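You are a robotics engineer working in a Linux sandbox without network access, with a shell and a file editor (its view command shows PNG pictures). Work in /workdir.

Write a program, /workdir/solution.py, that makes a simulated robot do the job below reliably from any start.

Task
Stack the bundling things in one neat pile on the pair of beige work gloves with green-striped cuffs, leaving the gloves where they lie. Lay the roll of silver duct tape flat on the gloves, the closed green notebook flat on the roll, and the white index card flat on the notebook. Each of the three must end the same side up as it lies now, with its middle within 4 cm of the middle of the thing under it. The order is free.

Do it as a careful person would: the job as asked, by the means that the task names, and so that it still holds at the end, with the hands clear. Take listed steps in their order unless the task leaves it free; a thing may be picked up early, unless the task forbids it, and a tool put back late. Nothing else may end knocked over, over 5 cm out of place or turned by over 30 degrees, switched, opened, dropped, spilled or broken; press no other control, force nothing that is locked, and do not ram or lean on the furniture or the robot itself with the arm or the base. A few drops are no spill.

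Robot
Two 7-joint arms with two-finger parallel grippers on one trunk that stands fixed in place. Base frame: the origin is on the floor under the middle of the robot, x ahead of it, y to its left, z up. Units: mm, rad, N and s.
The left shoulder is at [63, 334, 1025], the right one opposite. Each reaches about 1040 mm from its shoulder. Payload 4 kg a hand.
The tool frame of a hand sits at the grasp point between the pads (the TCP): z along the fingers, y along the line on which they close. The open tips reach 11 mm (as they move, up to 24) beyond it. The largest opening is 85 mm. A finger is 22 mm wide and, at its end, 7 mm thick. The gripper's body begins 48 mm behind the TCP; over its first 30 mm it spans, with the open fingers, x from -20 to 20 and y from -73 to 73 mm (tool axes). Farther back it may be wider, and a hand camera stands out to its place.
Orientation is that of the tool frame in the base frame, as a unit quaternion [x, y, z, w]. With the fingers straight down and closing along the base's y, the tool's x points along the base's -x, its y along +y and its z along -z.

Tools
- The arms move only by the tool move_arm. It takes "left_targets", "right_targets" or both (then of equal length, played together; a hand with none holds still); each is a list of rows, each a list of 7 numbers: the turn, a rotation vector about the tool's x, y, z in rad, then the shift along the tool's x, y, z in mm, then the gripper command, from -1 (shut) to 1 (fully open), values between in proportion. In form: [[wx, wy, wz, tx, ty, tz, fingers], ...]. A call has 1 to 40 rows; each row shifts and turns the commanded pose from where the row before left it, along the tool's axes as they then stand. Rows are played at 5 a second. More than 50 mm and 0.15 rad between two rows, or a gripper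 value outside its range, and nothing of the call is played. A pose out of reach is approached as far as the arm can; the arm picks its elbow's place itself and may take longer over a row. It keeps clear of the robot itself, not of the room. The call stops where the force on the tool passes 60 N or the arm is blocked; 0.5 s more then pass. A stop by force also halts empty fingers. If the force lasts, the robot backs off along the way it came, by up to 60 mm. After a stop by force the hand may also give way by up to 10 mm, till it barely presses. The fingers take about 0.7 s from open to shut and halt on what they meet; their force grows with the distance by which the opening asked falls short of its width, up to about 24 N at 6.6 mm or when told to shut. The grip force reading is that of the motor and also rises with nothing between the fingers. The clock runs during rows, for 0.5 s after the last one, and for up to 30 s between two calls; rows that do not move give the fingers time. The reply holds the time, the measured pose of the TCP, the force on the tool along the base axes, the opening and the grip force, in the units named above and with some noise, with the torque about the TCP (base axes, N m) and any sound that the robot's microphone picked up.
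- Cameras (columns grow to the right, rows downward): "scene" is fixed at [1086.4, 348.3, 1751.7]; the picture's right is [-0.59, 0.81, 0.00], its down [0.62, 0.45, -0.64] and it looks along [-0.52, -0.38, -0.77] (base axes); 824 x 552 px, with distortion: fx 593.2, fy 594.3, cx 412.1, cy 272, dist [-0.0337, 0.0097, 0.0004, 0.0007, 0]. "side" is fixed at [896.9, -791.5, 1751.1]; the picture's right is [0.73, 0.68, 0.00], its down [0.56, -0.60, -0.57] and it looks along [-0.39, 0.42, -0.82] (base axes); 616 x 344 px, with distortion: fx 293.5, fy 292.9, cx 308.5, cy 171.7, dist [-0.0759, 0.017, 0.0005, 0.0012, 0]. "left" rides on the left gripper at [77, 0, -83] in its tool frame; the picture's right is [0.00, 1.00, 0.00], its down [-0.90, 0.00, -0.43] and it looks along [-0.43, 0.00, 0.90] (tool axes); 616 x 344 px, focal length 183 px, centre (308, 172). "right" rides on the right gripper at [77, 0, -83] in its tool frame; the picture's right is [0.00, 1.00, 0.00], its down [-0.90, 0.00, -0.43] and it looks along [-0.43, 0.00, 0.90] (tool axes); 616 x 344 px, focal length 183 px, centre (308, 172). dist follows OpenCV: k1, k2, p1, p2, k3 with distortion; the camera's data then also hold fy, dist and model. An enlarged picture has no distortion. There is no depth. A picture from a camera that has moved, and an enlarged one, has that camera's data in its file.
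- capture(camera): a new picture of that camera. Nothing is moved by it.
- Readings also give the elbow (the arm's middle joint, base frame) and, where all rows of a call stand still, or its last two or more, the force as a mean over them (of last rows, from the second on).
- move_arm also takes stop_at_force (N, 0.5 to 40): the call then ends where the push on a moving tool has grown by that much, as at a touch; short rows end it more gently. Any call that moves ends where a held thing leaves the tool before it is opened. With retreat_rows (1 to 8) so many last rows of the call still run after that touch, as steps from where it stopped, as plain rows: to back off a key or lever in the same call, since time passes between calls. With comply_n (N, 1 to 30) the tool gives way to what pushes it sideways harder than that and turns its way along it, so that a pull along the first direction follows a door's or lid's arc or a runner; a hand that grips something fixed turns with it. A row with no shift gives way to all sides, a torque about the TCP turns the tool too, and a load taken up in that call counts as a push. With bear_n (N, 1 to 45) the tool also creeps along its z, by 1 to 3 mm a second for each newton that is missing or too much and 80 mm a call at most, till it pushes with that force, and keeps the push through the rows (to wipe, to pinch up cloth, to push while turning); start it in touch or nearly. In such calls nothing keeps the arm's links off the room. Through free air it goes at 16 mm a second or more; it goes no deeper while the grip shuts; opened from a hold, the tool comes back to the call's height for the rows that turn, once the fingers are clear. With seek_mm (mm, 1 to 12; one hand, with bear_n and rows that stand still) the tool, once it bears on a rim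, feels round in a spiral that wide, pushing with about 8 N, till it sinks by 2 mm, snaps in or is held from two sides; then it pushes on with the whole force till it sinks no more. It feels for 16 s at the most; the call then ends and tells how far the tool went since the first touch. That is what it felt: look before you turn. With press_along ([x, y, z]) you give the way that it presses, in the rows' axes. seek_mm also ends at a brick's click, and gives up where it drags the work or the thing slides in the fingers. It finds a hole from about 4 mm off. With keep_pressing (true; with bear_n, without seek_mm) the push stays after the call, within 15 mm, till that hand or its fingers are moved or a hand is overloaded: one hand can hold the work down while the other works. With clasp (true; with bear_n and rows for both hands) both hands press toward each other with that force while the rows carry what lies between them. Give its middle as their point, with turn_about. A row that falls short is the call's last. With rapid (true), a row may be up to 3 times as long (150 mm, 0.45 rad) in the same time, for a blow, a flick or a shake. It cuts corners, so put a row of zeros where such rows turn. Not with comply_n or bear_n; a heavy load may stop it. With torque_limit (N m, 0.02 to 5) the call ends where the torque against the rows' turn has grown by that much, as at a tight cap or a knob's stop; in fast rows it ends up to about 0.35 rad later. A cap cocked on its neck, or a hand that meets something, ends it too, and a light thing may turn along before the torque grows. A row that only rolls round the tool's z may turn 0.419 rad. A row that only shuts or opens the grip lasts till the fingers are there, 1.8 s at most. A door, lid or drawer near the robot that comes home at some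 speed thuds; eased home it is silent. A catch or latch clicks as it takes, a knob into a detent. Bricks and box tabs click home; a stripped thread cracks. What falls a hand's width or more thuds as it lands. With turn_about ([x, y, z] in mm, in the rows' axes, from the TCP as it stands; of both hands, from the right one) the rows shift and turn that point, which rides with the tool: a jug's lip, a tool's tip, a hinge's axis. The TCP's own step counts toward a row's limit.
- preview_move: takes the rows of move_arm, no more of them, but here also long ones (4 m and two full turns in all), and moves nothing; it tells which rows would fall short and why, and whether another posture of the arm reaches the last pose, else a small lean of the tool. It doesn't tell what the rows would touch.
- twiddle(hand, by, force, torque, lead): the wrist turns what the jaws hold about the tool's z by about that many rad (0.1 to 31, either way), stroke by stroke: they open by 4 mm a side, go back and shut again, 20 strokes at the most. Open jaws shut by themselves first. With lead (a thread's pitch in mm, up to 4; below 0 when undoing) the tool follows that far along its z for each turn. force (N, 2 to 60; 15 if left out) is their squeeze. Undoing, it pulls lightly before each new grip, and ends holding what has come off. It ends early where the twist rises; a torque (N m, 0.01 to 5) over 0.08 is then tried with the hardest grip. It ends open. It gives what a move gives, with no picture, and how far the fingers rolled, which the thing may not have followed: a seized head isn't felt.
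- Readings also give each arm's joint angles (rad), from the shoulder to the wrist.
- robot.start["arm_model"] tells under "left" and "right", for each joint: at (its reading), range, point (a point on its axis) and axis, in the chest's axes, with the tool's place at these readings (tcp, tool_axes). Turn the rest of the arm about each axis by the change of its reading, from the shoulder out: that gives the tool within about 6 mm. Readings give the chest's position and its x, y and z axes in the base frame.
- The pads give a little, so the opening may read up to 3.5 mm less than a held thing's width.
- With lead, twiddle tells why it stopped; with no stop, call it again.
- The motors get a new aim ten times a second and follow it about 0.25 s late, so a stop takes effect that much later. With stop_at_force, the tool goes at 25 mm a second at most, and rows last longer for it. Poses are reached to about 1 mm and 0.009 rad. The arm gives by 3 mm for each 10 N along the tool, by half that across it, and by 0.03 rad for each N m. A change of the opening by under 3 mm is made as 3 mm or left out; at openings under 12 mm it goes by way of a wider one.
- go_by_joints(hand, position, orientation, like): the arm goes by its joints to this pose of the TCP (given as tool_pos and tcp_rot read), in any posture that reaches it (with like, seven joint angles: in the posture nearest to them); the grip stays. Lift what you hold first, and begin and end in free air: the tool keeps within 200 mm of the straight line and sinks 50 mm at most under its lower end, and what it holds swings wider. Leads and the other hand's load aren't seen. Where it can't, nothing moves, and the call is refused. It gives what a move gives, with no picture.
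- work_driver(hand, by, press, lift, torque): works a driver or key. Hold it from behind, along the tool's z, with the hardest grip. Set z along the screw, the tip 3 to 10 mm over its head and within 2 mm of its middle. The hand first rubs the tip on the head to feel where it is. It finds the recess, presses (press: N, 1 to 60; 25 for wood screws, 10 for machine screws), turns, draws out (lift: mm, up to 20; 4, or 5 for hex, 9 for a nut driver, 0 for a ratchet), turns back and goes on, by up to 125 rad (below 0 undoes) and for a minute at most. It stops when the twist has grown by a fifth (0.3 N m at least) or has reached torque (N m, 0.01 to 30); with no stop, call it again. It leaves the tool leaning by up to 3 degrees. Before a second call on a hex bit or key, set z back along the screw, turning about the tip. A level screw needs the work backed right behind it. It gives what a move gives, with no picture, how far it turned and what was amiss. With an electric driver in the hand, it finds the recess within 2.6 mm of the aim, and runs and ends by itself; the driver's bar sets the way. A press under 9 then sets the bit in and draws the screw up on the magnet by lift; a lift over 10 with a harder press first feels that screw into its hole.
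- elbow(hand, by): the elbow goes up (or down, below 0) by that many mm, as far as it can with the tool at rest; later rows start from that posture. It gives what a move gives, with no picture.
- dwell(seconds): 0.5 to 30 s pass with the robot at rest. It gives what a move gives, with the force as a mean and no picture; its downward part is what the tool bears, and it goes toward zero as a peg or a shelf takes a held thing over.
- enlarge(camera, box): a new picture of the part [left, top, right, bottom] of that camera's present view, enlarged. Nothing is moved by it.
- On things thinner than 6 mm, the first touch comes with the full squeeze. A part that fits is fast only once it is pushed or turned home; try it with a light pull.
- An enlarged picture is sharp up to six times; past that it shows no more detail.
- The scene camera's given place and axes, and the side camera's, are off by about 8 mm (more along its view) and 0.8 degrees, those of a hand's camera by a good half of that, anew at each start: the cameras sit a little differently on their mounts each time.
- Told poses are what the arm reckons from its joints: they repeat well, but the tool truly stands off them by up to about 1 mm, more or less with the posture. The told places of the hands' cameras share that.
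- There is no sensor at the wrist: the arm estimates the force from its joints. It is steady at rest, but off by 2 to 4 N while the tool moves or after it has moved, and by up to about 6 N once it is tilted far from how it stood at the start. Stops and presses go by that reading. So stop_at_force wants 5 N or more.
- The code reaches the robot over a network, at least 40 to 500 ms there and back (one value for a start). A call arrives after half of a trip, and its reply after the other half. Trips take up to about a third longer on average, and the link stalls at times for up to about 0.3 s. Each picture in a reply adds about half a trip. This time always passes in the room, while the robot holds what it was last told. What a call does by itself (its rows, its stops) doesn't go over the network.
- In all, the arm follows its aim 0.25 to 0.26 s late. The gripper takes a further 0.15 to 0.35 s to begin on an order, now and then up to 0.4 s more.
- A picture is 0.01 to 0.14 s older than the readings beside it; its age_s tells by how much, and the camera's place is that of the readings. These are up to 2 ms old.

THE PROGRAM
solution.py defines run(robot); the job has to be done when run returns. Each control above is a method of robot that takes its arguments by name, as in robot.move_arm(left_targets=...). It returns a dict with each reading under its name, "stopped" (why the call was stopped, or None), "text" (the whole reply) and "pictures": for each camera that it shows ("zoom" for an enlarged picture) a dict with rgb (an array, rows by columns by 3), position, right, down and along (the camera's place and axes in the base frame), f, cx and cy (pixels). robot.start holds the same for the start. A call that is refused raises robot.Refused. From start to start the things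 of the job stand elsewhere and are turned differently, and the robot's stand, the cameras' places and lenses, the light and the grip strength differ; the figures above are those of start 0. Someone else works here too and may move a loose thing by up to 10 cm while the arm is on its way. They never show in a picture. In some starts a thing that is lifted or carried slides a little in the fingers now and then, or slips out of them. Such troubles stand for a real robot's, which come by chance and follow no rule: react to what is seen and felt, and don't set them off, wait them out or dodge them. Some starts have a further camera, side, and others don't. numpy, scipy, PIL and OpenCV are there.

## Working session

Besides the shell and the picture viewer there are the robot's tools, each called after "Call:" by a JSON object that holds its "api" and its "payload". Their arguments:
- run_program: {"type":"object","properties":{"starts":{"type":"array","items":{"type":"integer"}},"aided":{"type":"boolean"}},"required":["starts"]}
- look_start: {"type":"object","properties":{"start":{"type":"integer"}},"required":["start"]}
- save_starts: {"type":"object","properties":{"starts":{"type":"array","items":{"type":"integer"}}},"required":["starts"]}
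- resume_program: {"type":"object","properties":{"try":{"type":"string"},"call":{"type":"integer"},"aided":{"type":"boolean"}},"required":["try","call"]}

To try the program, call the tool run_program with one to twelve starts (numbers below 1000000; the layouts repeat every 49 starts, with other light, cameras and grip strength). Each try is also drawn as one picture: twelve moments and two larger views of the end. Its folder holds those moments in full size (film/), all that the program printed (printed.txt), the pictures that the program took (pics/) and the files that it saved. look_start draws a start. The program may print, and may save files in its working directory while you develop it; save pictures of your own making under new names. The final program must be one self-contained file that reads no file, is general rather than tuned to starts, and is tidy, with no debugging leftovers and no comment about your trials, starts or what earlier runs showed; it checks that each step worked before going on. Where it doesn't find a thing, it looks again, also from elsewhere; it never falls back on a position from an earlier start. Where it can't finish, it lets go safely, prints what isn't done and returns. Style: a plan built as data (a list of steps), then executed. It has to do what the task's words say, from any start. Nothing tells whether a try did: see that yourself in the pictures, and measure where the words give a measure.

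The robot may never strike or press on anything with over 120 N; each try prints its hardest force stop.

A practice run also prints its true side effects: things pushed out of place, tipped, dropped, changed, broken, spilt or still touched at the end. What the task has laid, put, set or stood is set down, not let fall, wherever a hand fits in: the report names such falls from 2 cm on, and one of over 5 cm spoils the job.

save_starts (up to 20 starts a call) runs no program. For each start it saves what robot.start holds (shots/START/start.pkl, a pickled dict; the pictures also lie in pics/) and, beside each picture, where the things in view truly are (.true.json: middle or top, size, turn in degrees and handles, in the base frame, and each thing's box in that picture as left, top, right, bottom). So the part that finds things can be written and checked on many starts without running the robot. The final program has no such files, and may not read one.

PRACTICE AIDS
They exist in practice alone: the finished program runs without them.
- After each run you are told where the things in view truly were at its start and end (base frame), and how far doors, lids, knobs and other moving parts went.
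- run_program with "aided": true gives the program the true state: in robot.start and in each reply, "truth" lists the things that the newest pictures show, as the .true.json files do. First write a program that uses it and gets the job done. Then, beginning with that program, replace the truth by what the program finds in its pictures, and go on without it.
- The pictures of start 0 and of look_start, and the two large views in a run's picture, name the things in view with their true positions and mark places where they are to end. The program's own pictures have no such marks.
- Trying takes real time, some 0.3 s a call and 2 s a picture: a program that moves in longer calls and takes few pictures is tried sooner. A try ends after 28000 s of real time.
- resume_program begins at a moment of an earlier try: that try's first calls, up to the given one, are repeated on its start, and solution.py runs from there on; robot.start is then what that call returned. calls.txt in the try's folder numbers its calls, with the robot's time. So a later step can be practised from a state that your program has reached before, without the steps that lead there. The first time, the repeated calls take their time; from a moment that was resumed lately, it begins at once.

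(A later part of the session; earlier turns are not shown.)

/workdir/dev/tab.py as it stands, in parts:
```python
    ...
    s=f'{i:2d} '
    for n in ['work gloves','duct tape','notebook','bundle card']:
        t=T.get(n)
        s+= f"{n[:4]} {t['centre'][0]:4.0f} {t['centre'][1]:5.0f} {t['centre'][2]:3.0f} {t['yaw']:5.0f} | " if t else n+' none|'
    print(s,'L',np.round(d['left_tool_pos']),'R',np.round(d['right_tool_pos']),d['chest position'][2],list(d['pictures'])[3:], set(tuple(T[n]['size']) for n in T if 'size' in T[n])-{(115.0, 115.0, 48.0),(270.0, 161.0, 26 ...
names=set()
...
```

View /workdir/dev/s1.png

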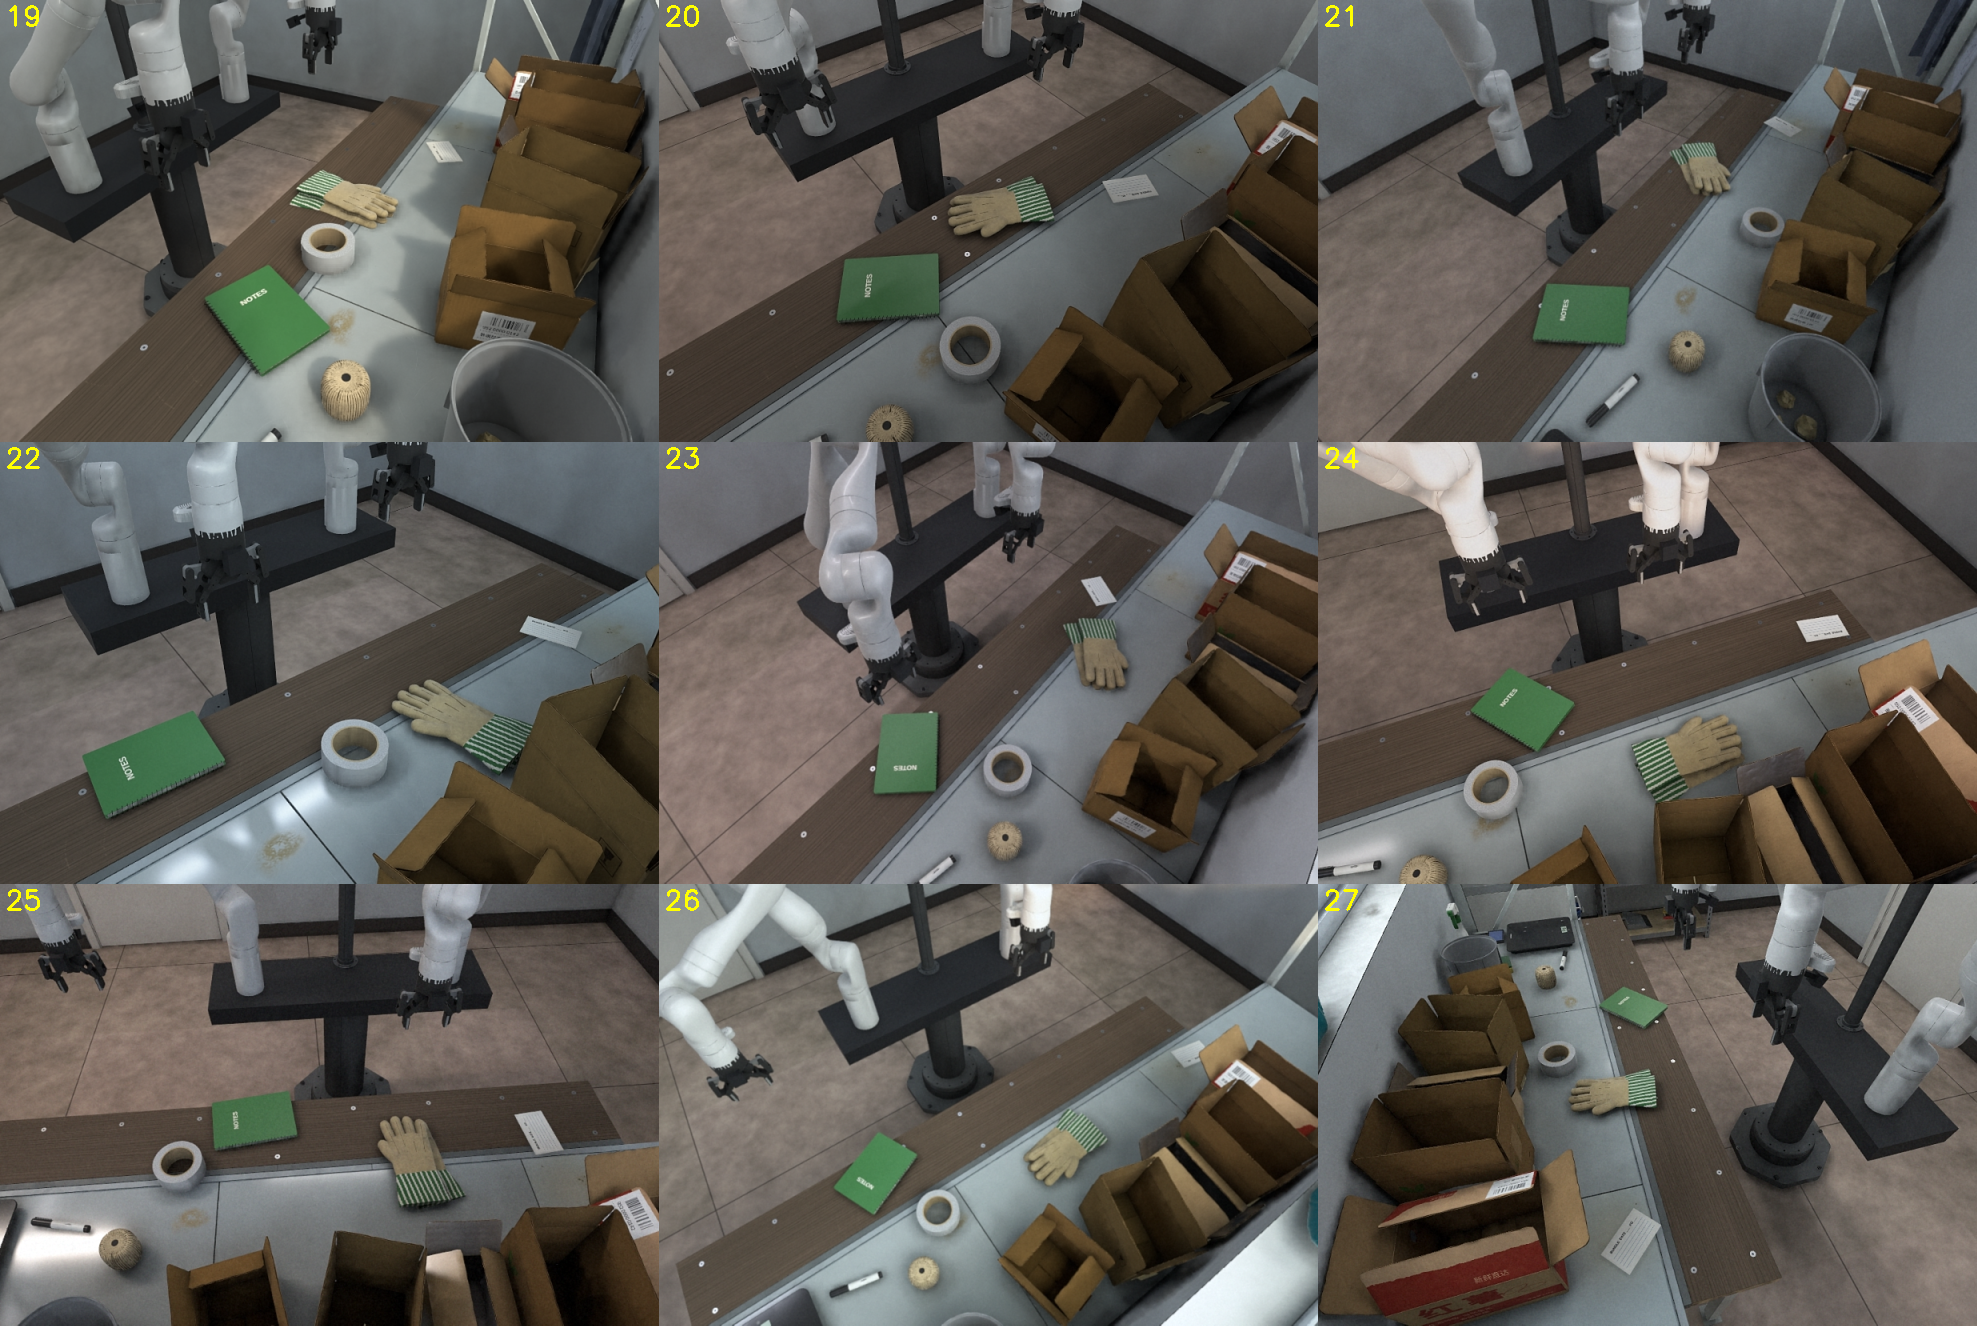

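View /workdir/dev/s2.png

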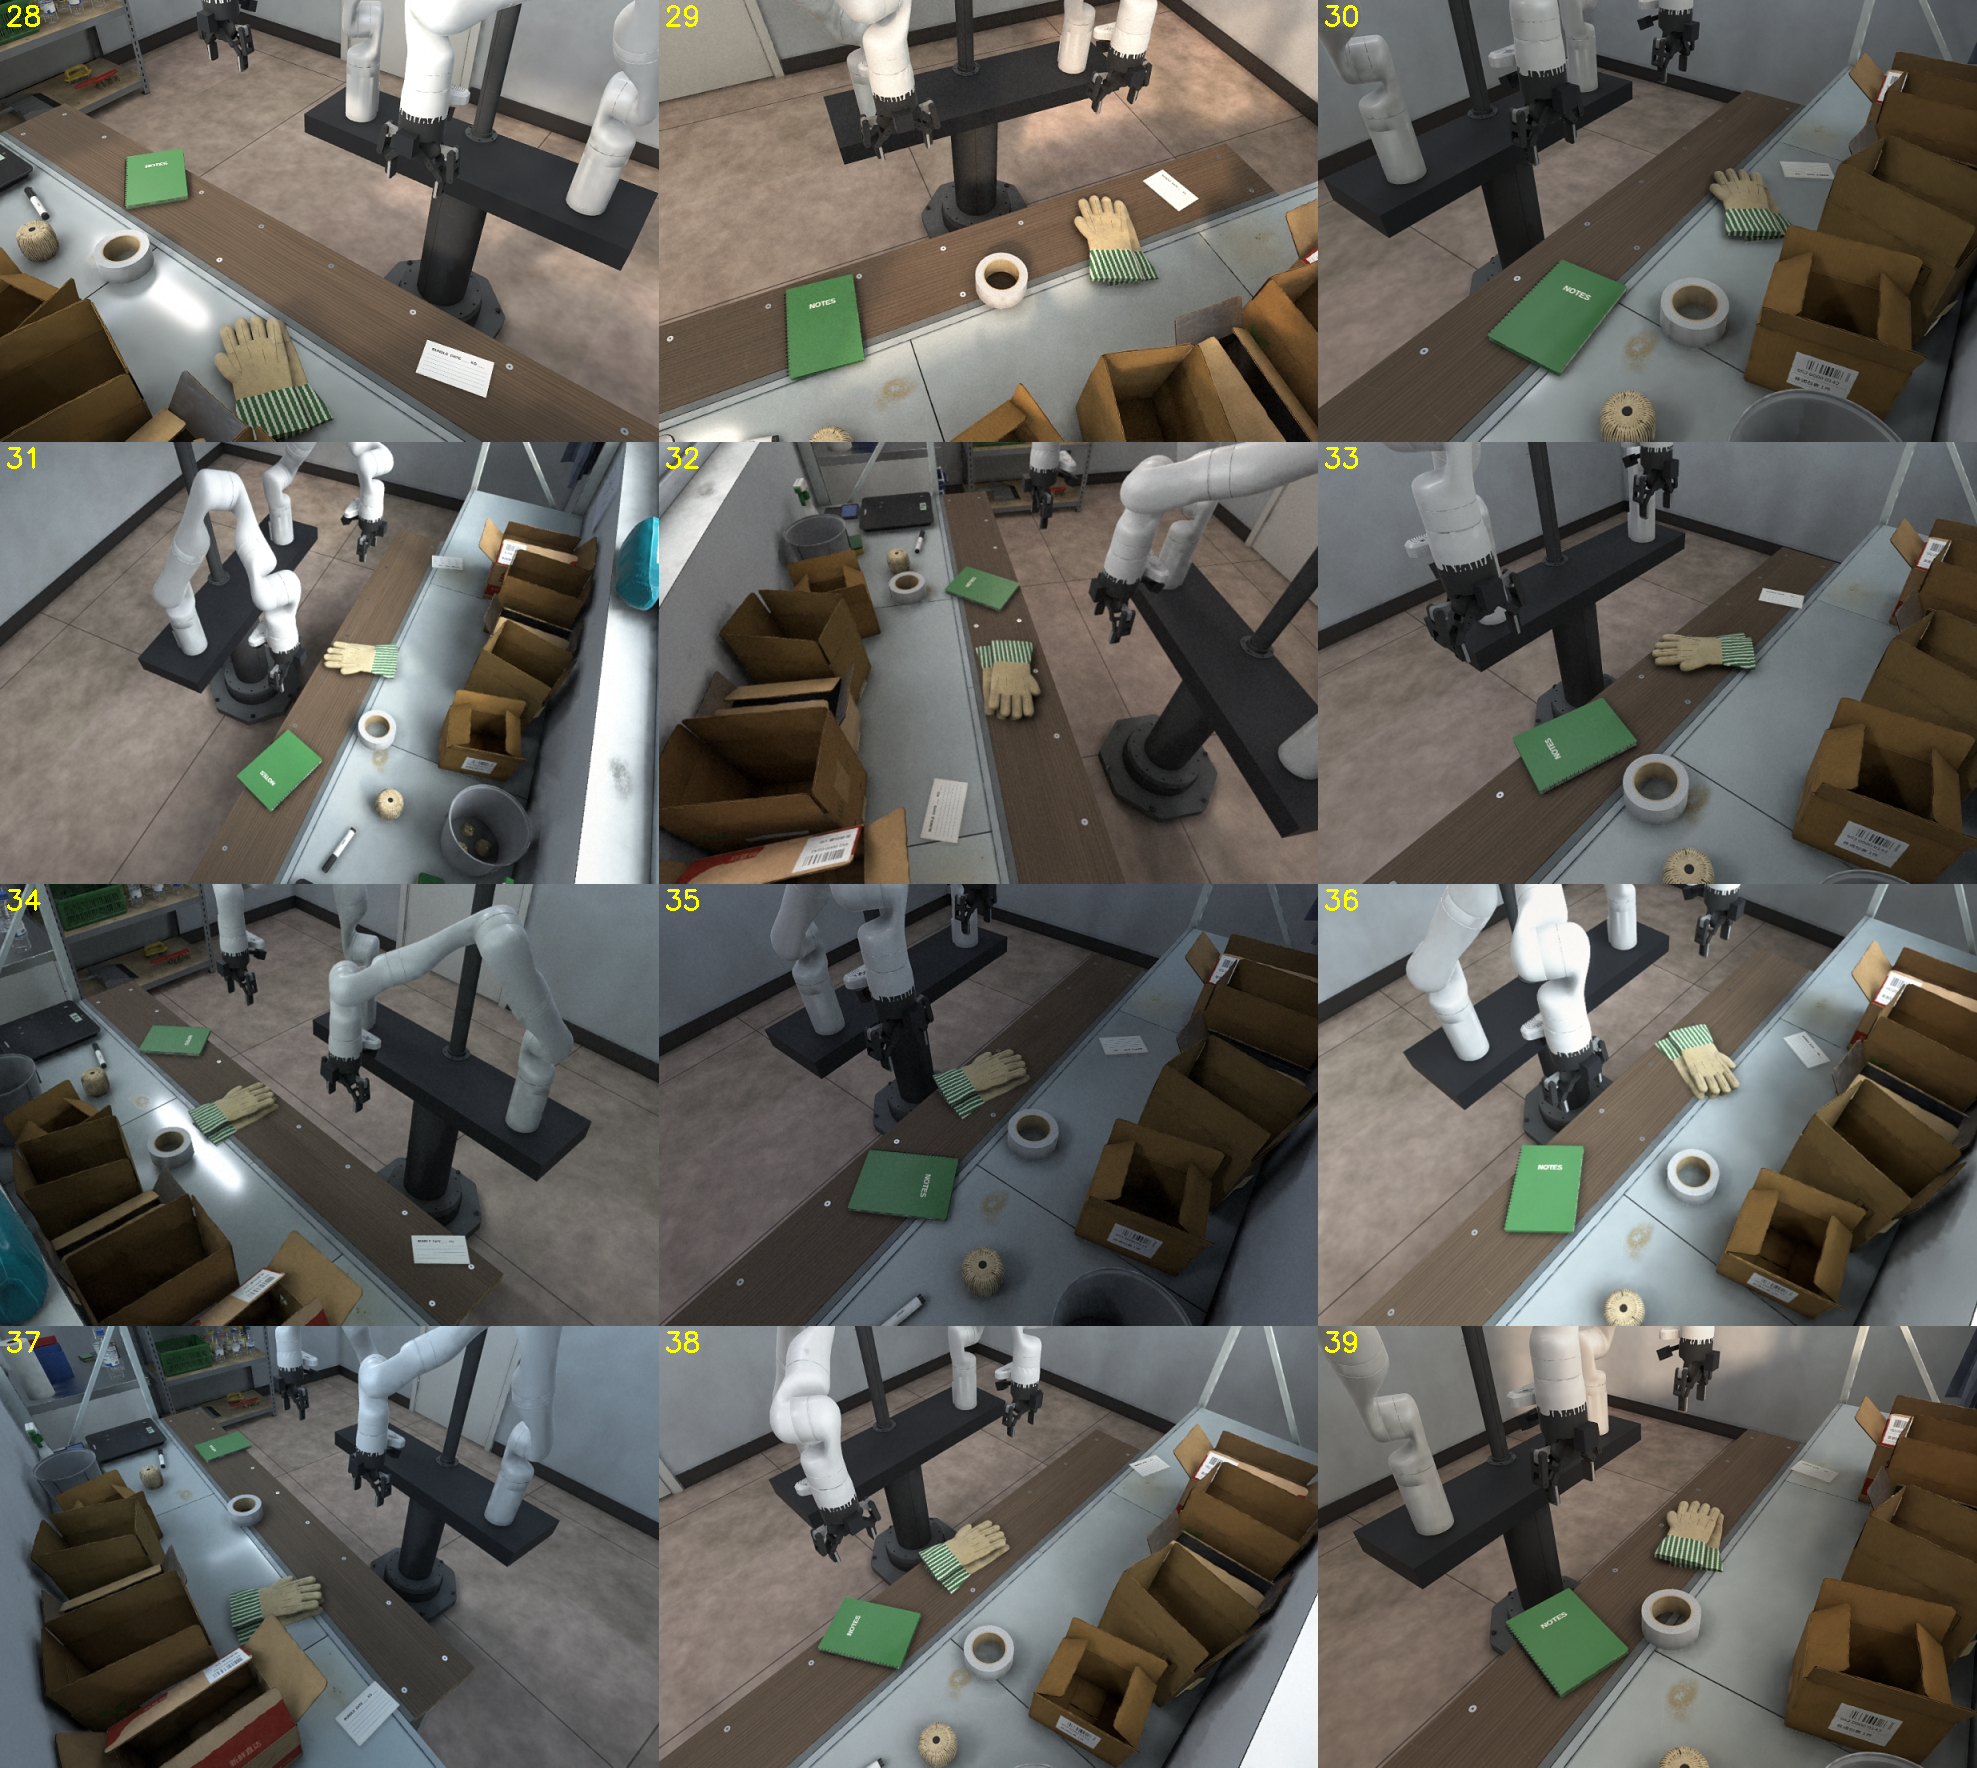

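```bash
cd /workdir; cat > dev/geo.py <<'E'
import numpy as np,cv2,pickle,json,glob
def project(p,P):
    d=P-p['position']; z=d@p['along']; z=np.where(z>1,z,np.nan)
    x=d@p['right']/z; y=d@p['down']/z
    if 'dist' in p and p['dist'] is not None:
        k1,k2,p1,p2,k3=p['dist']; r2=x*x+y*y
        g=1+k1*r2+k2*r2*r2+k3*r2**3
        x,y=x*g+2*p1*x*y+p2*(r2+2*x*x), y*g+p1*(r2+2*y*y)+2*p2*x*y
    return np.stack([p['cx']+p['f']*x,p['cy']+p.get('fy',p['f'])*y],-1)
def ortho(p,z=720,x0=-150,x1=1350,y0=-1200,y1=1000,s=2):
    X,Y=np.meshgrid(np.arange(x1,x0,-s),np.arange(y1,y0,-s),indexing='ij')
    uv=np.nan_to_num(project(p,np.stack([X,Y,np.full_like(X,z)],-1).astype(float)),nan=-10).astype(np.float32)
    return cv2.remap(p['rgb'],uv[...,0]-.5,uv[...,1]-.5,cv2.INTER_LINEAR)
def load(i): return pickle.load(open(f'/workdir/shots/{i}/start.pkl','rb'))
def truth(i):
    T={}
    for f in glob.glob(f'/workdir/shots/{i}/pics/*.true.json'):
        for t in json.load(open(f))['things']: T[t['name']]=t
    return T
E
cat > dev/o1.py <<'E'
from geo import *
ims=[]
for i,c in [(13,'scene'),(16,'scene'),(25,'scene'),(26,'scene')]:
    im=ortho(load(i)['pictures'][c],z=720)[:,:,::-1].copy()
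    for x in range(-100,1400,100):
        cv2.line(im,(0,(1350-x)//2),(1100,(1350-x)//2),(0,255,255) if x%500==0 else (120,120,0),1); cv2.putText(im,str(x),(0,(1350-x)//2),0,.4,(0,255,255))
    for y in range(-1200,1000,100):
        cv2.line(im,((1000-y)//2,0),((1000-y)//2,750),(0,255,255) if y%500==0 else (120,120,0),1); cv2.putText(im,str(y),((1000-y)//2,745),0,.4,(0,255,255))
    ims.append(im)
cv2.imwrite('/workdir/dev/o.png',np.vstack([np.hstack(ims[:2]),np.hstack(ims[2:])]))
for i in range(40):
    T=truth(i)
    for n,t in T.items():
        if n not in ['work gloves','duct tape','notebook','bundle card']: print(i,{k:v for k,v in t.items() if k!='box'})
E
cd dev; python3 o1.py
```

```text
1 {'name': 'red carton top front flap', 'centre': [894.0, 400.0, 920.0], 'handles': [[866.0, 399.0, 942.0]], 'moves': 'turns', 'axis': [-0.05, 1.0, 0.0], 'pivot': [932.0, 402.0, 891.0], 'now': -52.1, 'shut_open': [90.0, 0.0]}
23 {'name': 'ball of twine', 'centre': [890.0, -580.0, 755.0], 'size': [73.0, 73.0, 70.0], 'yaw': -90.0, 'tilt': 0, 'foot_top_z': [720.0, 790.0]}
23 {'name': 'marker pen', 'centre': [810.0, -740.0, 729.0], 'size': [135.0, 20.0, 18.0], 'yaw': -102.0, 'tilt': 0, 'foot_top_z': [720.0, 738.0]}
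30 {'name': 'small carton top front flap', 'centre': [993.0, -281.0, 875.0], 'handles': [[1009.0, -277.0, 889.0]], 'moves': 'turns', 'axis': [-0.21, 0.98, 0.0], 'pivot': [968.0, -286.0, 852.0], 'now': 48.0, 'shut_open': [90.0, 0.0]}
30 {'name': 'small carton', 'centre': [968.0, -286.0, 789.0], 'size': [135.0, 3.0, 126.0], 'yaw': -78.0, 'tilt': 0, 'foot_top_z': [725.0, 852.0]}
35 {'name': 'ball of twine', 'centre': [890.0, -630.0, 755.0], 'size': [73.0, 73.0, 70.0], 'yaw': -90.0, 'tilt': 0, 'foot_top_z': [720.0, 790.0]}
35 {'name': 'small carton top front flap', 'centre': [993.0, -381.0, 875.0], 'handles': [[1009.0, -377.0, 889.0]], 'moves': 'turns', 'axis': [-0.21, 0.98, 0.0], 'pivot': [968.0, -386.0, 852.0], 'now': 48.0, 'shut_open': [90.0, 0.0]}
36 {'name': 'small carton top front flap', 'centre': [943.0, -331.0, 875.0], 'handles': [[959.0, -327.0, 889.0]], 'moves': 'turns', 'axis': [-0.21, 0.98, 0.0], 'pivot': [918.0, -336.0, 852.0], 'now': 48.0, 'shut_open': [90.0, 0.0]}
36 {'name': 'small carton', 'centre': [918.0, -336.0, 789.0], 'size': [135.0, 3.0, 126.0], 'yaw': -78.0, 'tilt': 0, 'foot_top_z': [725.0, 852.0]}
36 {'name': 'ball of twine', 'centre': [840.0, -580.0, 755.0], 'size': [73.0, 73.0, 70.0], 'yaw': -90.0, 'tilt': 0, 'foot_top_z': [720.0, 790.0]}
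36 {'name': 'foil-lined carton top front flap', 'centre': [934.0, 95.0, 906.0], 'handles': [[920.0, 96.0, 924.0]], 'moves': 'turns', 'axis': [0.06, 1.0, 0.0], 'pivot': [954.0, 94.0, 877.0], 'now': -35.0, 'shut_open': [90.0, 0.0]}
36 {'name': 'green-marked carton top front flap', 'centre': [933.0, 260.0, 956.0], 'handles': [[932.0, 261.0, 983.0]], 'moves': 'turns', 'axis': [0.06, 1.0, 0.0], 'pivot': [933.0, 260.0, 918.0], 'now': -1.0, 'shut_open': [90.0, 0.0]}
36 {'name': 'small carton tape length', 'centre': [916.0, -336.0, 738.0], 'moves': 'turns', 'axis': [0.21, -0.98, 0.0], 'pivot': [916.0, -336.0, 720.0], 'now': -90.1, 'shut_open': [0.0, 165.0]}
38 {'name': 'ball of twine', 'centre': [940.0, -630.0, 755.0], 'size': [73.0, 73.0, 70.0], 'yaw': -90.0, 'tilt': 0, 'foot_top_z': [720.0, 790.0]}
```

View /workdir/dev/o.png

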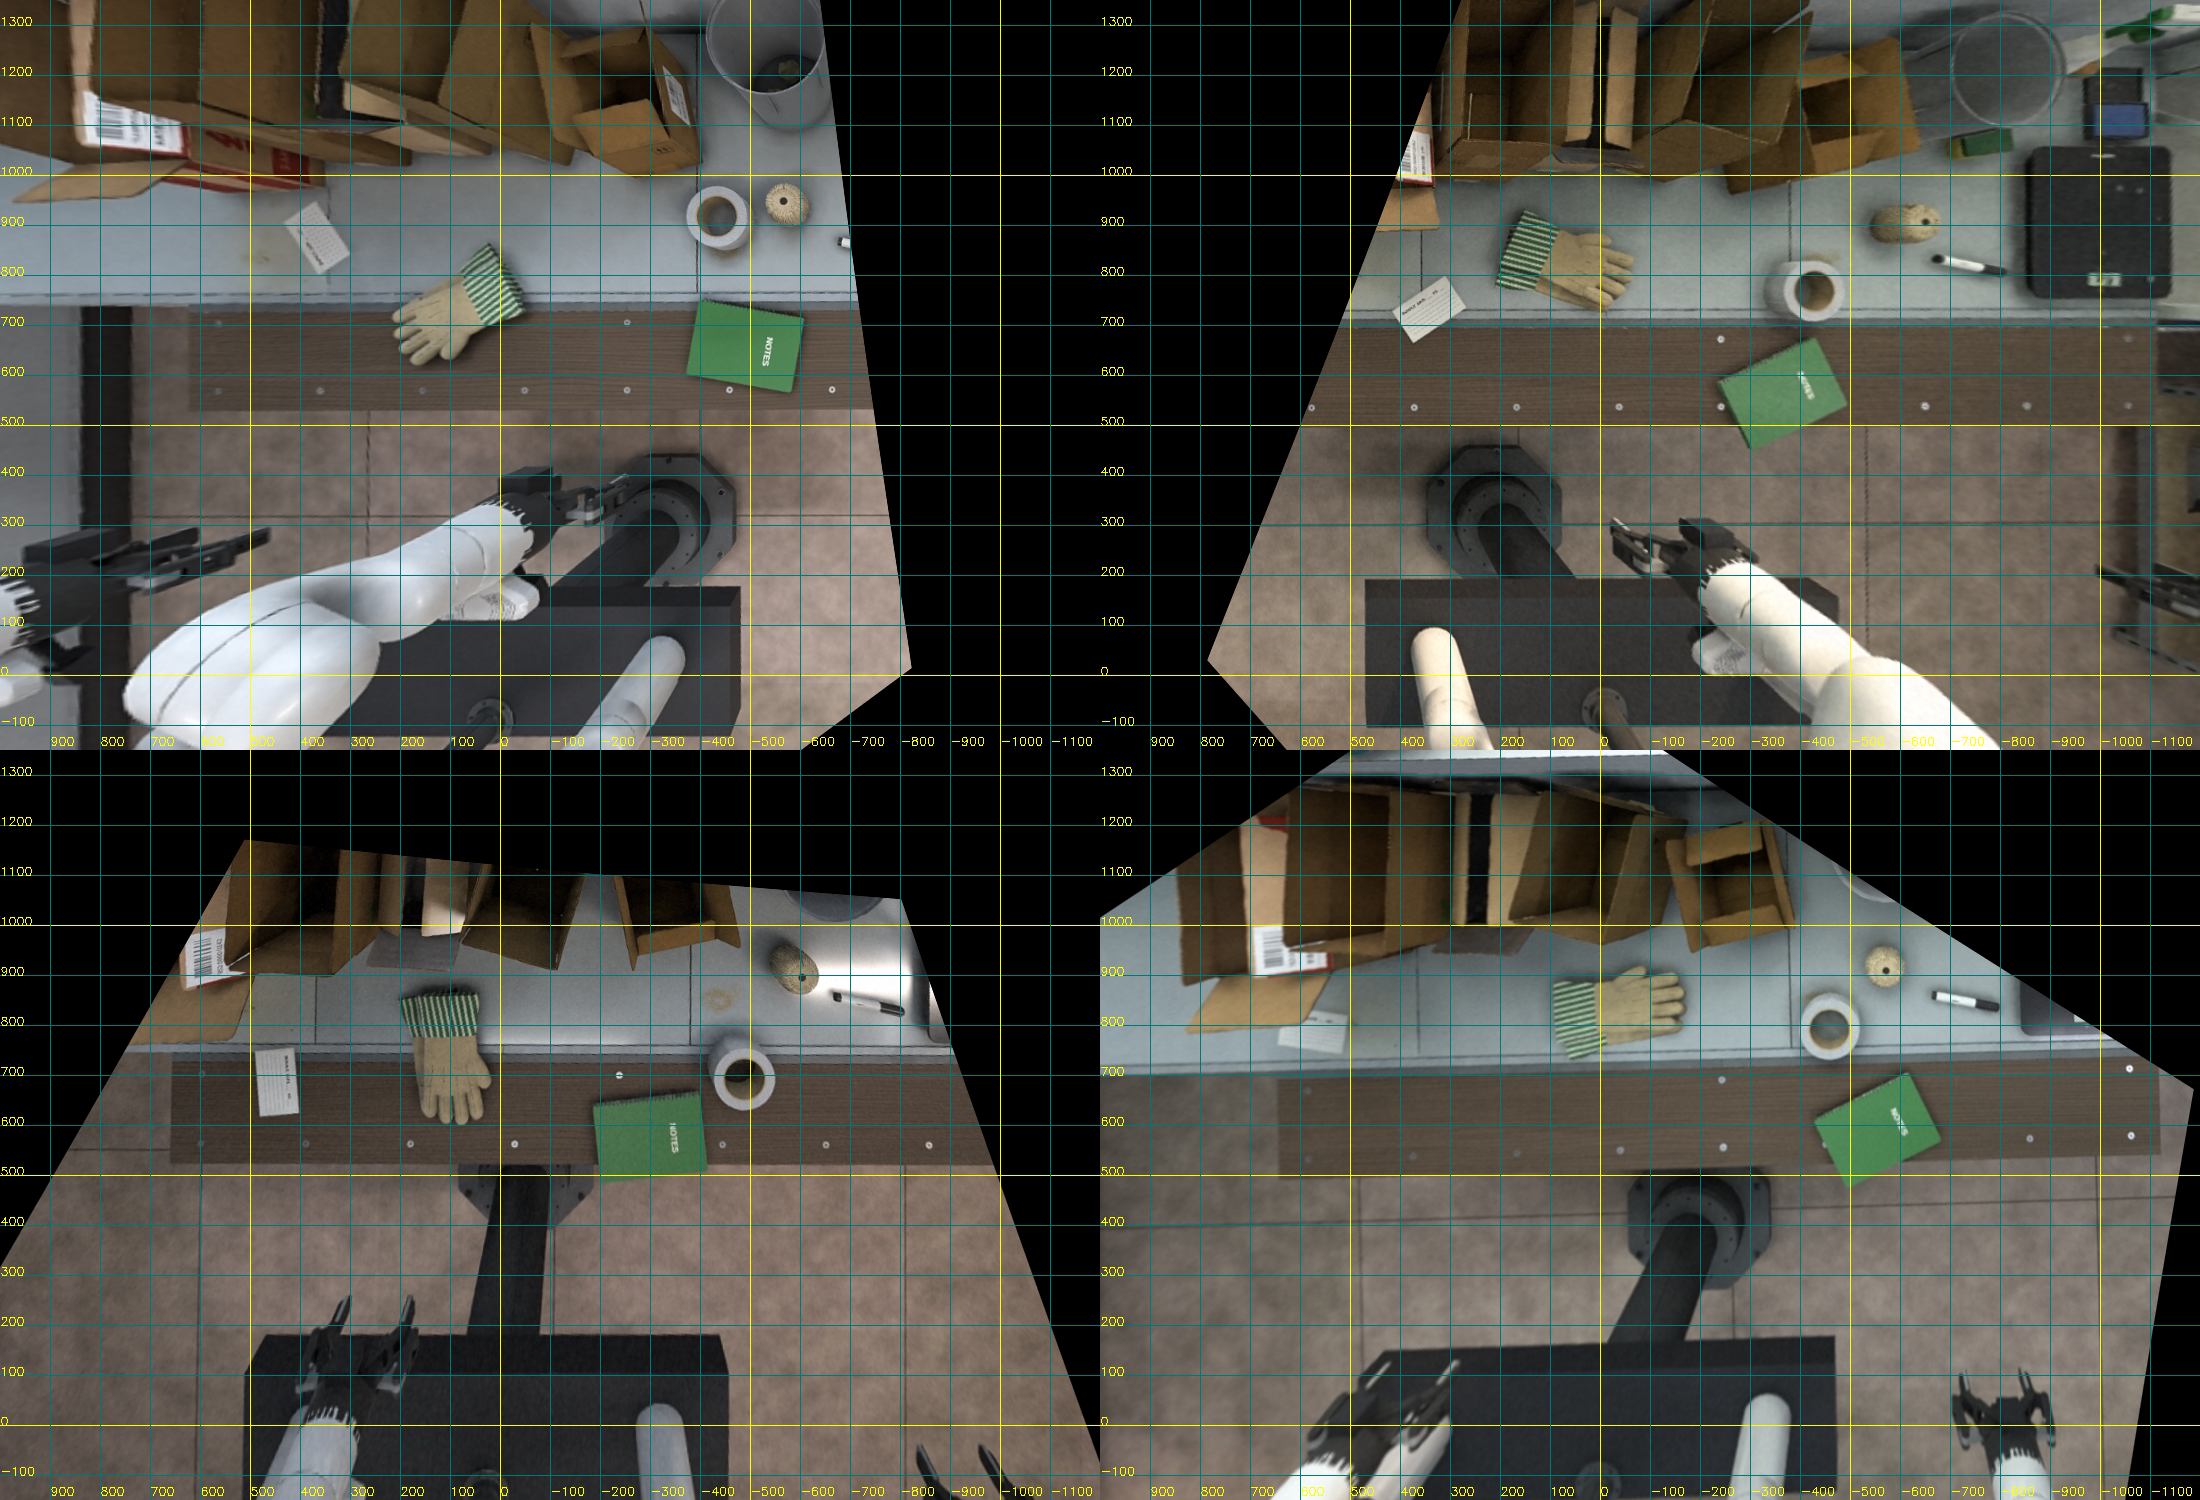

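```bash
cd /workdir; cat > dev/lib_motion.py <<'E'
import numpy as np
from scipy.spatial.transform import Rotation as Rot

TABLE = 720.0
UP = np.array([0.0, 0.0, 1.0])
rad = np.radians


def hand_axes(heading, tilt, roll=0.0):
    """Tool axes for fingers that lean by tilt from straight down toward heading; at roll 0 the camera is on top."""
    c, s = np.cos(heading), np.sin(heading)
    z = np.array([np.sin(tilt) * c, np.sin(tilt) * s, -np.cos(tilt)])
    x = np.array([np.cos(tilt) * c, np.cos(tilt) * s, np.sin(tilt)])
    return np.column_stack([x, np.cross(z, x), z]) @ Rot.from_rotvec([0, 0, roll]).as_matrix()


def spin(axis, angle):
    k = np.array([[0, -axis[2], axis[1]], [axis[2], 0, -axis[0]], [-axis[1], axis[0], 0]])
    return np.eye(3) + np.sin(angle) * k + (1 - np.cos(angle)) * k @ k


class Chain:
    def __init__(self, start, side):
        m = start["arm_model"][side]
        self.at = np.array(m["at"])
        self.lo, self.hi = np.array(m["range"]).T
        chest = np.array(start["chest position"])
        self.points = np.array(m["point"]) + chest
        self.axes = np.array(m["axis"])
        self.axes /= np.linalg.norm(self.axes, axis=1)[:, None]
        self.tcp = np.array(m["tcp"]) + chest
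        self.tool = Rot.from_matrix(np.array(m["tool_axes"]).T).as_matrix()
        self.shoulder = self.points[1]

    def forward(self, q):
        R, t = np.eye(3), np.zeros(3)
        points, axes = [], []
        for p, a, d in zip(self.points, self.axes, q - self.at):
            points.append(R @ p + t)
            axes.append(R @ a)
            S = spin(a, d)
            t = t + R @ (p - S @ p)
            R = R @ S
        return R @ self.tcp + t, R @ self.tool, np.array(points), np.array(axes)

    def solve(self, p, R, seed, margin=0.08):
        q = np.array(seed, float)
        for _ in range(80):
            tcp, tool, points, axes = self.forward(q)
            err = np.r_[(p - tcp) / 300, Rot.from_matrix(R @ tool.T).as_rotvec()]
            J = np.vstack([np.cross(axes, tcp - points).T / 300, axes.T])
            inv = J.T @ np.linalg.inv(J @ J.T + 1e-3 * np.eye(6))
            rest = np.zeros(7)
            rest[2] = -0.5 * q[2]
            step = inv @ err + (np.eye(7) - np.linalg.pinv(J) @ J) @ rest
            q = np.clip(q + step * min(1, 0.4 / max(np.abs(step).max(), 1e-9)), self.lo + margin, self.hi - margin)
            if np.abs(step).max() < 1e-3:
                break
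        return q if np.linalg.norm(err) < 4e-3 else None
E
cat > dev/k1.py <<'E'
from lib_motion import *
from geo import load
np.set_printoptions(precision=2,suppress=True,linewidth=150)
d=load(0)
for side,s in (('right',1),('left',-1)):
    C=Chain(d,side)
    print(side,C.forward(np.array(d[side+'_joint angles']))[0])
    down=np.array([0,0.5,0,1.4,0,1.2,0])
    print(C.forward(down)[:2])
    for p,h,t in [((600,-450*s,760),0,0),((780,-450*s,745),0,0),((480,-450*s,745),0,0),((935,-69*s,760),17*s,42),((500,-400*s,1000),0,25)]:
        print(p,C.solve(np.array(p,float),hand_axes(rad(h),rad(t)),down))
    for p in [(450,-350,726),(450,-500,726),(450,-650,726),(500,-650,726),(480,-330,810),(480,160,810),(800,160,810),(800,-330,810)]:
      for j5 in (1.5,-1.5):
        q=C.solve(np.array(p,float)*[1,s,1],hand_axes(rad(45*s),rad(90),rad(-90*s)),[0,0.9,0,1.8,j5,-1.4,0])
        print(p,j5,q, None if q is None else C.forward(q)[2][[3,5]].round().tolist())
E
cd dev; python3 k1.py
```

```text
right [ 305.7  -737.68  963.08]
(array([ 571.97, -328.74,  983.04]), array([[ 1.  , -0.  ,  0.04],
       [-0.  , -1.  , -0.  ],
       [ 0.04, -0.  , -1.  ]]))
(600, -450, 760) [-0.22  0.89  0.    1.45 -0.    0.8   0.22]
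(780, -450, 745) [-0.17  1.43  0.    0.23 -0.    1.48  0.17]
(480, -450, 745) [-0.28  0.75  0.01  1.89 -0.01  0.49  0.29]
(935, -69, 760) [ 0.29  1.38 -0.    0.56 -0.01  0.47  0.02]
(500, -400, 1000) [-0.23  0.11 -0.    2.   -0.17  0.61  0.34]
(450, -350, 726) 1.5 [-0.95  1.6   0.01  1.96  1.72 -1.51  1.98] [[301.0, -675.0, 1014.0], [231.0, -569.0, 726.0]]
(450, -350, 726) -1.5 None None
(450, -500, 726) 1.5 [-1.15  1.53  0.    1.59  1.94 -1.58  1.56] [[225.0, -717.0, 1040.0], [231.0, -719.0, 726.0]]
(450, -500, 726) -1.5 None None
(450, -650, 726) 1.5 [-1.26  1.62  0.    1.04  2.   -1.79  1.14] [[182.0, -732.0, 1005.0], [231.0, -869.0, 726.0]]
(450, -650, 726) -1.5 [-1.26  1.62  0.    1.04  2.   -1.79  1.14] [[182.0, -732.0, 1005.0], [231.0, -869.0, 726.0]]
(500, -650, 726) 1.5 [-1.18  1.64  0.    0.96  1.91 -1.77  1.06] [[214.0, -720.0, 995.0], [281.0, -869.0, 726.0]]
(500, -650, 726) -1.5 [-1.18  1.64  0.    0.96  1.91 -1.77  1.06] [[214.0, -720.0, 995.0], [281.0, -869.0, 726.0]]
(480, -330, 810) 1.5 [-0.83  1.39  0.    2.13  1.61 -1.56  1.95] [[336.0, -638.0, 1102.0], [261.0, -549.0, 810.0]]
(480, -330, 810) -1.5 None None
(480, 160, 810) 1.5 [ 0.92  1.35 -0.    2.02 -0.14 -1.8   1.54] [[312.0, -5.0, 1116.0], [261.0, -59.0, 810.0]]
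(480, 160, 810) -1.5 [ 0.93  1.35  0.    2.02 -0.15 -1.8   1.53] [[309.0, -3.0, 1116.0], [261.0, -59.0, 810.0]]
(800, 160, 810) 1.5 [ 0.48  1.45  0.    1.12  0.36 -1.03  1.38] [[433.0, -142.0, 1075.0], [581.0, -59.0, 810.0]]
(800, 160, 810) -1.5 [ 0.48  1.45  0.    1.12  0.36 -1.03  1.38] [[433.0, -142.0, 1075.0], [581.0, -59.0, 810.0]]
(800, -330, 810) 1.5 [-0.4   1.42  0.    1.22  1.22 -1.39  1.11] [[442.0, -496.0, 1087.0], [581.0, -549.0, 810.0]]
(800, -330, 810) -1.5 [-0.4   1.42  0.    1.22  1.23 -1.39  1.11] [[442.0, -496.0, 1087.0], [581.0, -549.0, 810.0]]
left [460.21  14.09 970.46]
(array([572.05, 328.47, 983.01]), array([[ 1.  ,  0.  ,  0.04],
       [ 0.  , -1.  , -0.  ],
       [ 0.04,  0.  , -1.  ]]))
(600, 450, 760) [-0.22  0.89  0.    1.45 -0.    0.8   0.23]
(780, 450, 745) [-0.17  1.43  0.    0.22 -0.    1.48  0.17]
(480, 450, 745) [-0.28  0.75  0.01  1.89 -0.01  0.49  0.29]
(935, 69, 760) [ 0.28  1.38 -0.    0.56 -0.01  0.47  0.02]
(500, 400, 1000) [-0.23  0.11 -0.    2.   -0.17  0.61  0.34]
(450, -350, 726) 1.5 [-0.95  1.6   0.01  1.96  1.72 -1.51  1.98] [[301.0, 674.0, 1014.0], [231.0, 569.0, 726.0]]
(450, -350, 726) -1.5 None None
(450, -500, 726) 1.5 [-1.15  1.53  0.    1.59  1.94 -1.58  1.56] [[225.0, 717.0, 1041.0], [231.0, 719.0, 726.0]]
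(450, -500, 726) -1.5 None None
(450, -650, 726) 1.5 [-1.26  1.62  0.    1.04  2.   -1.79  1.14] [[182.0, 732.0, 1005.0], [231.0, 869.0, 726.0]]
(450, -650, 726) -1.5 [-1.26  1.62  0.    1.04  2.   -1.79  1.14] [[182.0, 732.0, 1005.0], [231.0, 869.0, 726.0]]
(500, -650, 726) 1.5 [-1.18  1.64  0.    0.96  1.91 -1.77  1.06] [[214.0, 720.0, 995.0], [281.0, 869.0, 726.0]]
(500, -650, 726) -1.5 [-1.18  1.64  0.    0.96  1.91 -1.77  1.06] [[214.0, 720.0, 995.0], [281.0, 869.0, 726.0]]
(480, -330, 810) 1.5 [-0.83  1.39  0.    2.13  1.61 -1.56  1.95] [[336.0, 638.0, 1102.0], [261.0, 549.0, 810.0]]
(480, -330, 810) -1.5 None None
(480, 160, 810) 1.5 [ 0.92  1.35 -0.    2.02 -0.14 -1.8   1.54] [[312.0, 5.0, 1116.0], [261.0, 59.0, 810.0]]
(480, 160, 810) -1.5 [ 0.93  1.35  0.    2.02 -0.15 -1.8   1.53] [[309.0, 3.0, 1116.0], [261.0, 59.0, 810.0]]
(800, 160, 810) 1.5 [ 0.48  1.45  0.    1.12  0.36 -1.03  1.38] [[433.0, 142.0, 1075.0], [581.0, 59.0, 810.0]]
(800, 160, 810) -1.5 [ 0.48  1.45  0.    1.12  0.36 -1.03  1.38] [[433.0, 142.0, 1075.0], [581.0, 59.0, 810.0]]
(800, -330, 810) 1.5 [-0.4   1.42  0.    1.22  1.22 -1.39  1.11] [[442.0, 496.0, 1087.0], [581.0, 549.0, 810.0]]
(800, -330, 810) -1.5 [-0.4   1.42  0.    1.22  1.23 -1.39  1.11] [[442.0, 496.0, 1087.0], [581.0, 549.0, 810.0]]
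```

```bash
cd /workdir; cat > dev/exp_base.py <<'E'

np.set_printoptions(precision=1, suppress=True, linewidth=170)
DOWN = np.array([0, 0.5, 0, 1.4, 0, 1.2, 0])
LEVEL = np.array([-1.0, 1.4, 0, 1.7, 1.8, -1.5, 1.6])

class Arm:
    def __init__(self, W, side):
        self.W, self.side = W, side
        self.robot = W.robot
        self.chain = Chain(W.first, side)
        self.grip = W.last[side + '_opening']
        self.s = 1 if side == 'right' else -1
    @property
    def p(self): return np.array(self.W.last[self.side + '_tool_pos'], float)
    @property
    def R(self): return Rot.from_quat(self.W.last[self.side + '_tcp_rot']).as_matrix()
    @property
    def q(self): return np.array(self.W.last[self.side + '_joint angles'], float)
    def get(self, k): return self.W.last[self.side + '_' + k]
    def log(self, tag):
        r = self.W.last
        print(f"[{r['clock']:.1f}] {tag} {self.side} p={self.p} z={(self.R[:,2]*100).round(1)} F={self.get('ft_force')} M={self.get('moment')} open={self.get('opening')} gf={self.get('gripper_force')} q={self.q.round(2).tolist()} stop={r['stopped']}")
    def rows(self, p, R, step, turn, opening, p0=None, R0=None):
        p0 = self.p if p0 is None else p0
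        R0 = self.R if R0 is None else R0
        w = Rot.from_matrix(R0.T @ R).as_rotvec()
        n = max(1, int(np.ceil(max(np.linalg.norm(p - p0) / step, np.linalg.norm(w) / turn))))
        g = float(np.clip(opening / 42.5 - 1, -1, 1))
        return [[*(w / n), *((R0 @ Rot.from_rotvec(w * k / n).as_matrix()).T @ (p - p0) / n), g] for k in range(n)]
    def play(self, rows, **kw):
        for i in range(0, len(rows), 40):
            r = self.W.take(self.robot.move_arm(**{self.side + '_targets': [[float(v) for v in x] for x in rows[i:i + 40]]}, **kw))
            if r['stopped']: break
        return r
    def move(self, p, R=None, step=35, turn=0.12, opening=None, tag='', **kw):
        if opening is not None: self.grip = opening
        p = np.array(p, float)
        R = self.R if R is None else R
        r = self.play(self.rows(p, R, step, turn, self.grip), **kw)
        self.log(f'{tag} move err={self.p - p} {np.degrees(Rot.from_matrix(self.R @ R.T).as_rotvec())}')
        return r
    def fingers(self, opening, n=4):
        self.grip = opening
        r = self.play([[0] * 6 + [float(np.clip(opening / 42.5 - 1, -1, 1))]] * n)
        self.log('fingers')
        return r
    def joints(self, p, R, seed):
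        p = np.array(p, float)
        q = self.chain.solve(p, R, seed)
        print('ik', None if q is None else q.round(2).tolist())
        r = self.W.take(self.robot.go_by_joints(hand=self.side, position=p.tolist(), orientation=Rot.from_matrix(R).as_quat().tolist(), like=q.tolist()))
        self.log(f'joints err={self.p - p}')
        return r

class World:
    def __init__(self, robot):
        import pickle
        self.robot = robot
        self.first = robot.start if 'arm_model' in robot.start else pickle.load(open('/workdir/shots/0/start.pkl','rb'))
        self.last = dict(robot.start)
        self.T = {}
        self.take(robot.start)
        self.L, self.R = Arm(self, 'left'), Arm(self, 'right')
    def take(self, r):
        self.last.update(r)
        for t in r.get('truth', []) or []:
            self.T[t['name']] = t
        return r
    def show(self, *names):
        for n in names:
            t = self.T[n]; print('   TRUE', n, t['centre'], t.get('yaw'), t.get('tilt'), t.get('foot_top_z'))
    def c(self, n): return np.array(self.T[n]['centre'], float)
    def snap(self, cam='scene'):
        return self.take(self.robot.capture(camera=cam))
E
cat > dev/e1.py <<'E'

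def run(robot):
    W = World(robot); R, L = W.R, W.L
    print(type(robot.start['truth']), robot.start['truth'])
    r = R.joints([480, -450, 1000], hand_axes(0, rad(25)), DOWN)
    print(r['text'], list(r), list(r['pictures']))
    L.joints([480, 400, 1000], hand_axes(0, rad(25)), DOWN)
    r = W.snap('right'); print(r['text'], list(r)); W.snap('left')
    tape, gl = W.c('duct tape'), W.c('work gloves')
    A = hand_axes(rad(0), rad(28))
    off = np.array([0, 48, 0]) 
    g = np.array([*tape[:2], 768 - 8]) + off
    r = R.move(g - A[:, 2] * 90, A, opening=50)
    print(r['text'], list(r), list(r['pictures']))
    R.move(g, A, stop_at_force=10)
    R.fingers(0, 6)
    W.snap(); W.show('duct tape')
    R.move(g + [0, 0, 60], A, step=15)
    W.take(robot.dwell(seconds=1)); R.log('dwell')
    W.snap(); W.show('duct tape')
    h = np.array([*gl[:2], g[2] + 60]) + off
    R.move(h, A, step=25)
    W.snap(); W.show('duct tape')
    R.move(h - [0, 0, 50], A, stop_at_force=6)
    W.snap(); W.show('duct tape')
    R.fingers(45)
    R.move(R.p - A[:, 2] * 90, A)
    W.snap(); W.show('duct tape', 'work gloves')
    # notebook drag
    nb = W.c('notebook'); yaw = W.T['notebook']['yaw']
    A = hand_axes(0, 0)
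    R.move([nb[0], nb[1], 900], A, opening=70)
    R.move([nb[0], nb[1], 765], A)
    R.move([nb[0], nb[1], 735], A, stop_at_force=6)
    p = R.p
    R.move(p + [0, -80, 0], A, step=10, bear_n=12)
    W.snap(); W.show('notebook')
    A = hand_axes(rad(-60), 0)
    R.move(R.p + [-40, 0, 0], A, step=10, turn=0.08, bear_n=12)
    W.snap(); W.show('notebook')
    R.move(R.p + [0, 0, 100])
    W.snap(); W.show('notebook')
    cd = W.c('bundle card')
    A = hand_axes(rad(W.T['bundle card']['yaw'] - 90), 0)
    L.move([cd[0], cd[1], 850], A, opening=50)
    L.move([cd[0], cd[1], 755], A)
    L.move([cd[0], cd[1], 725], A, stop_at_force=6)
    L.move(L.p + [300, 0, 0] * np.array([0.6, 0, 0]), A, step=10, bear_n=8)
    W.snap(); W.show('bundle card')
    A = hand_axes(rad(W.T['bundle card']['yaw'] - 90 - 60), 0)
    L.move(L.p + [-150, 0, 0], A, step=10, turn=0.08, bear_n=8)
    W.snap(); W.show('bundle card')
    L.move(L.p + [0, 0, 100])
    W.snap(); W.show('bundle card')
E
cat dev/lib_motion.py dev/exp_base.py dev/e1.py > solution.py
```

```text
(no output)
```

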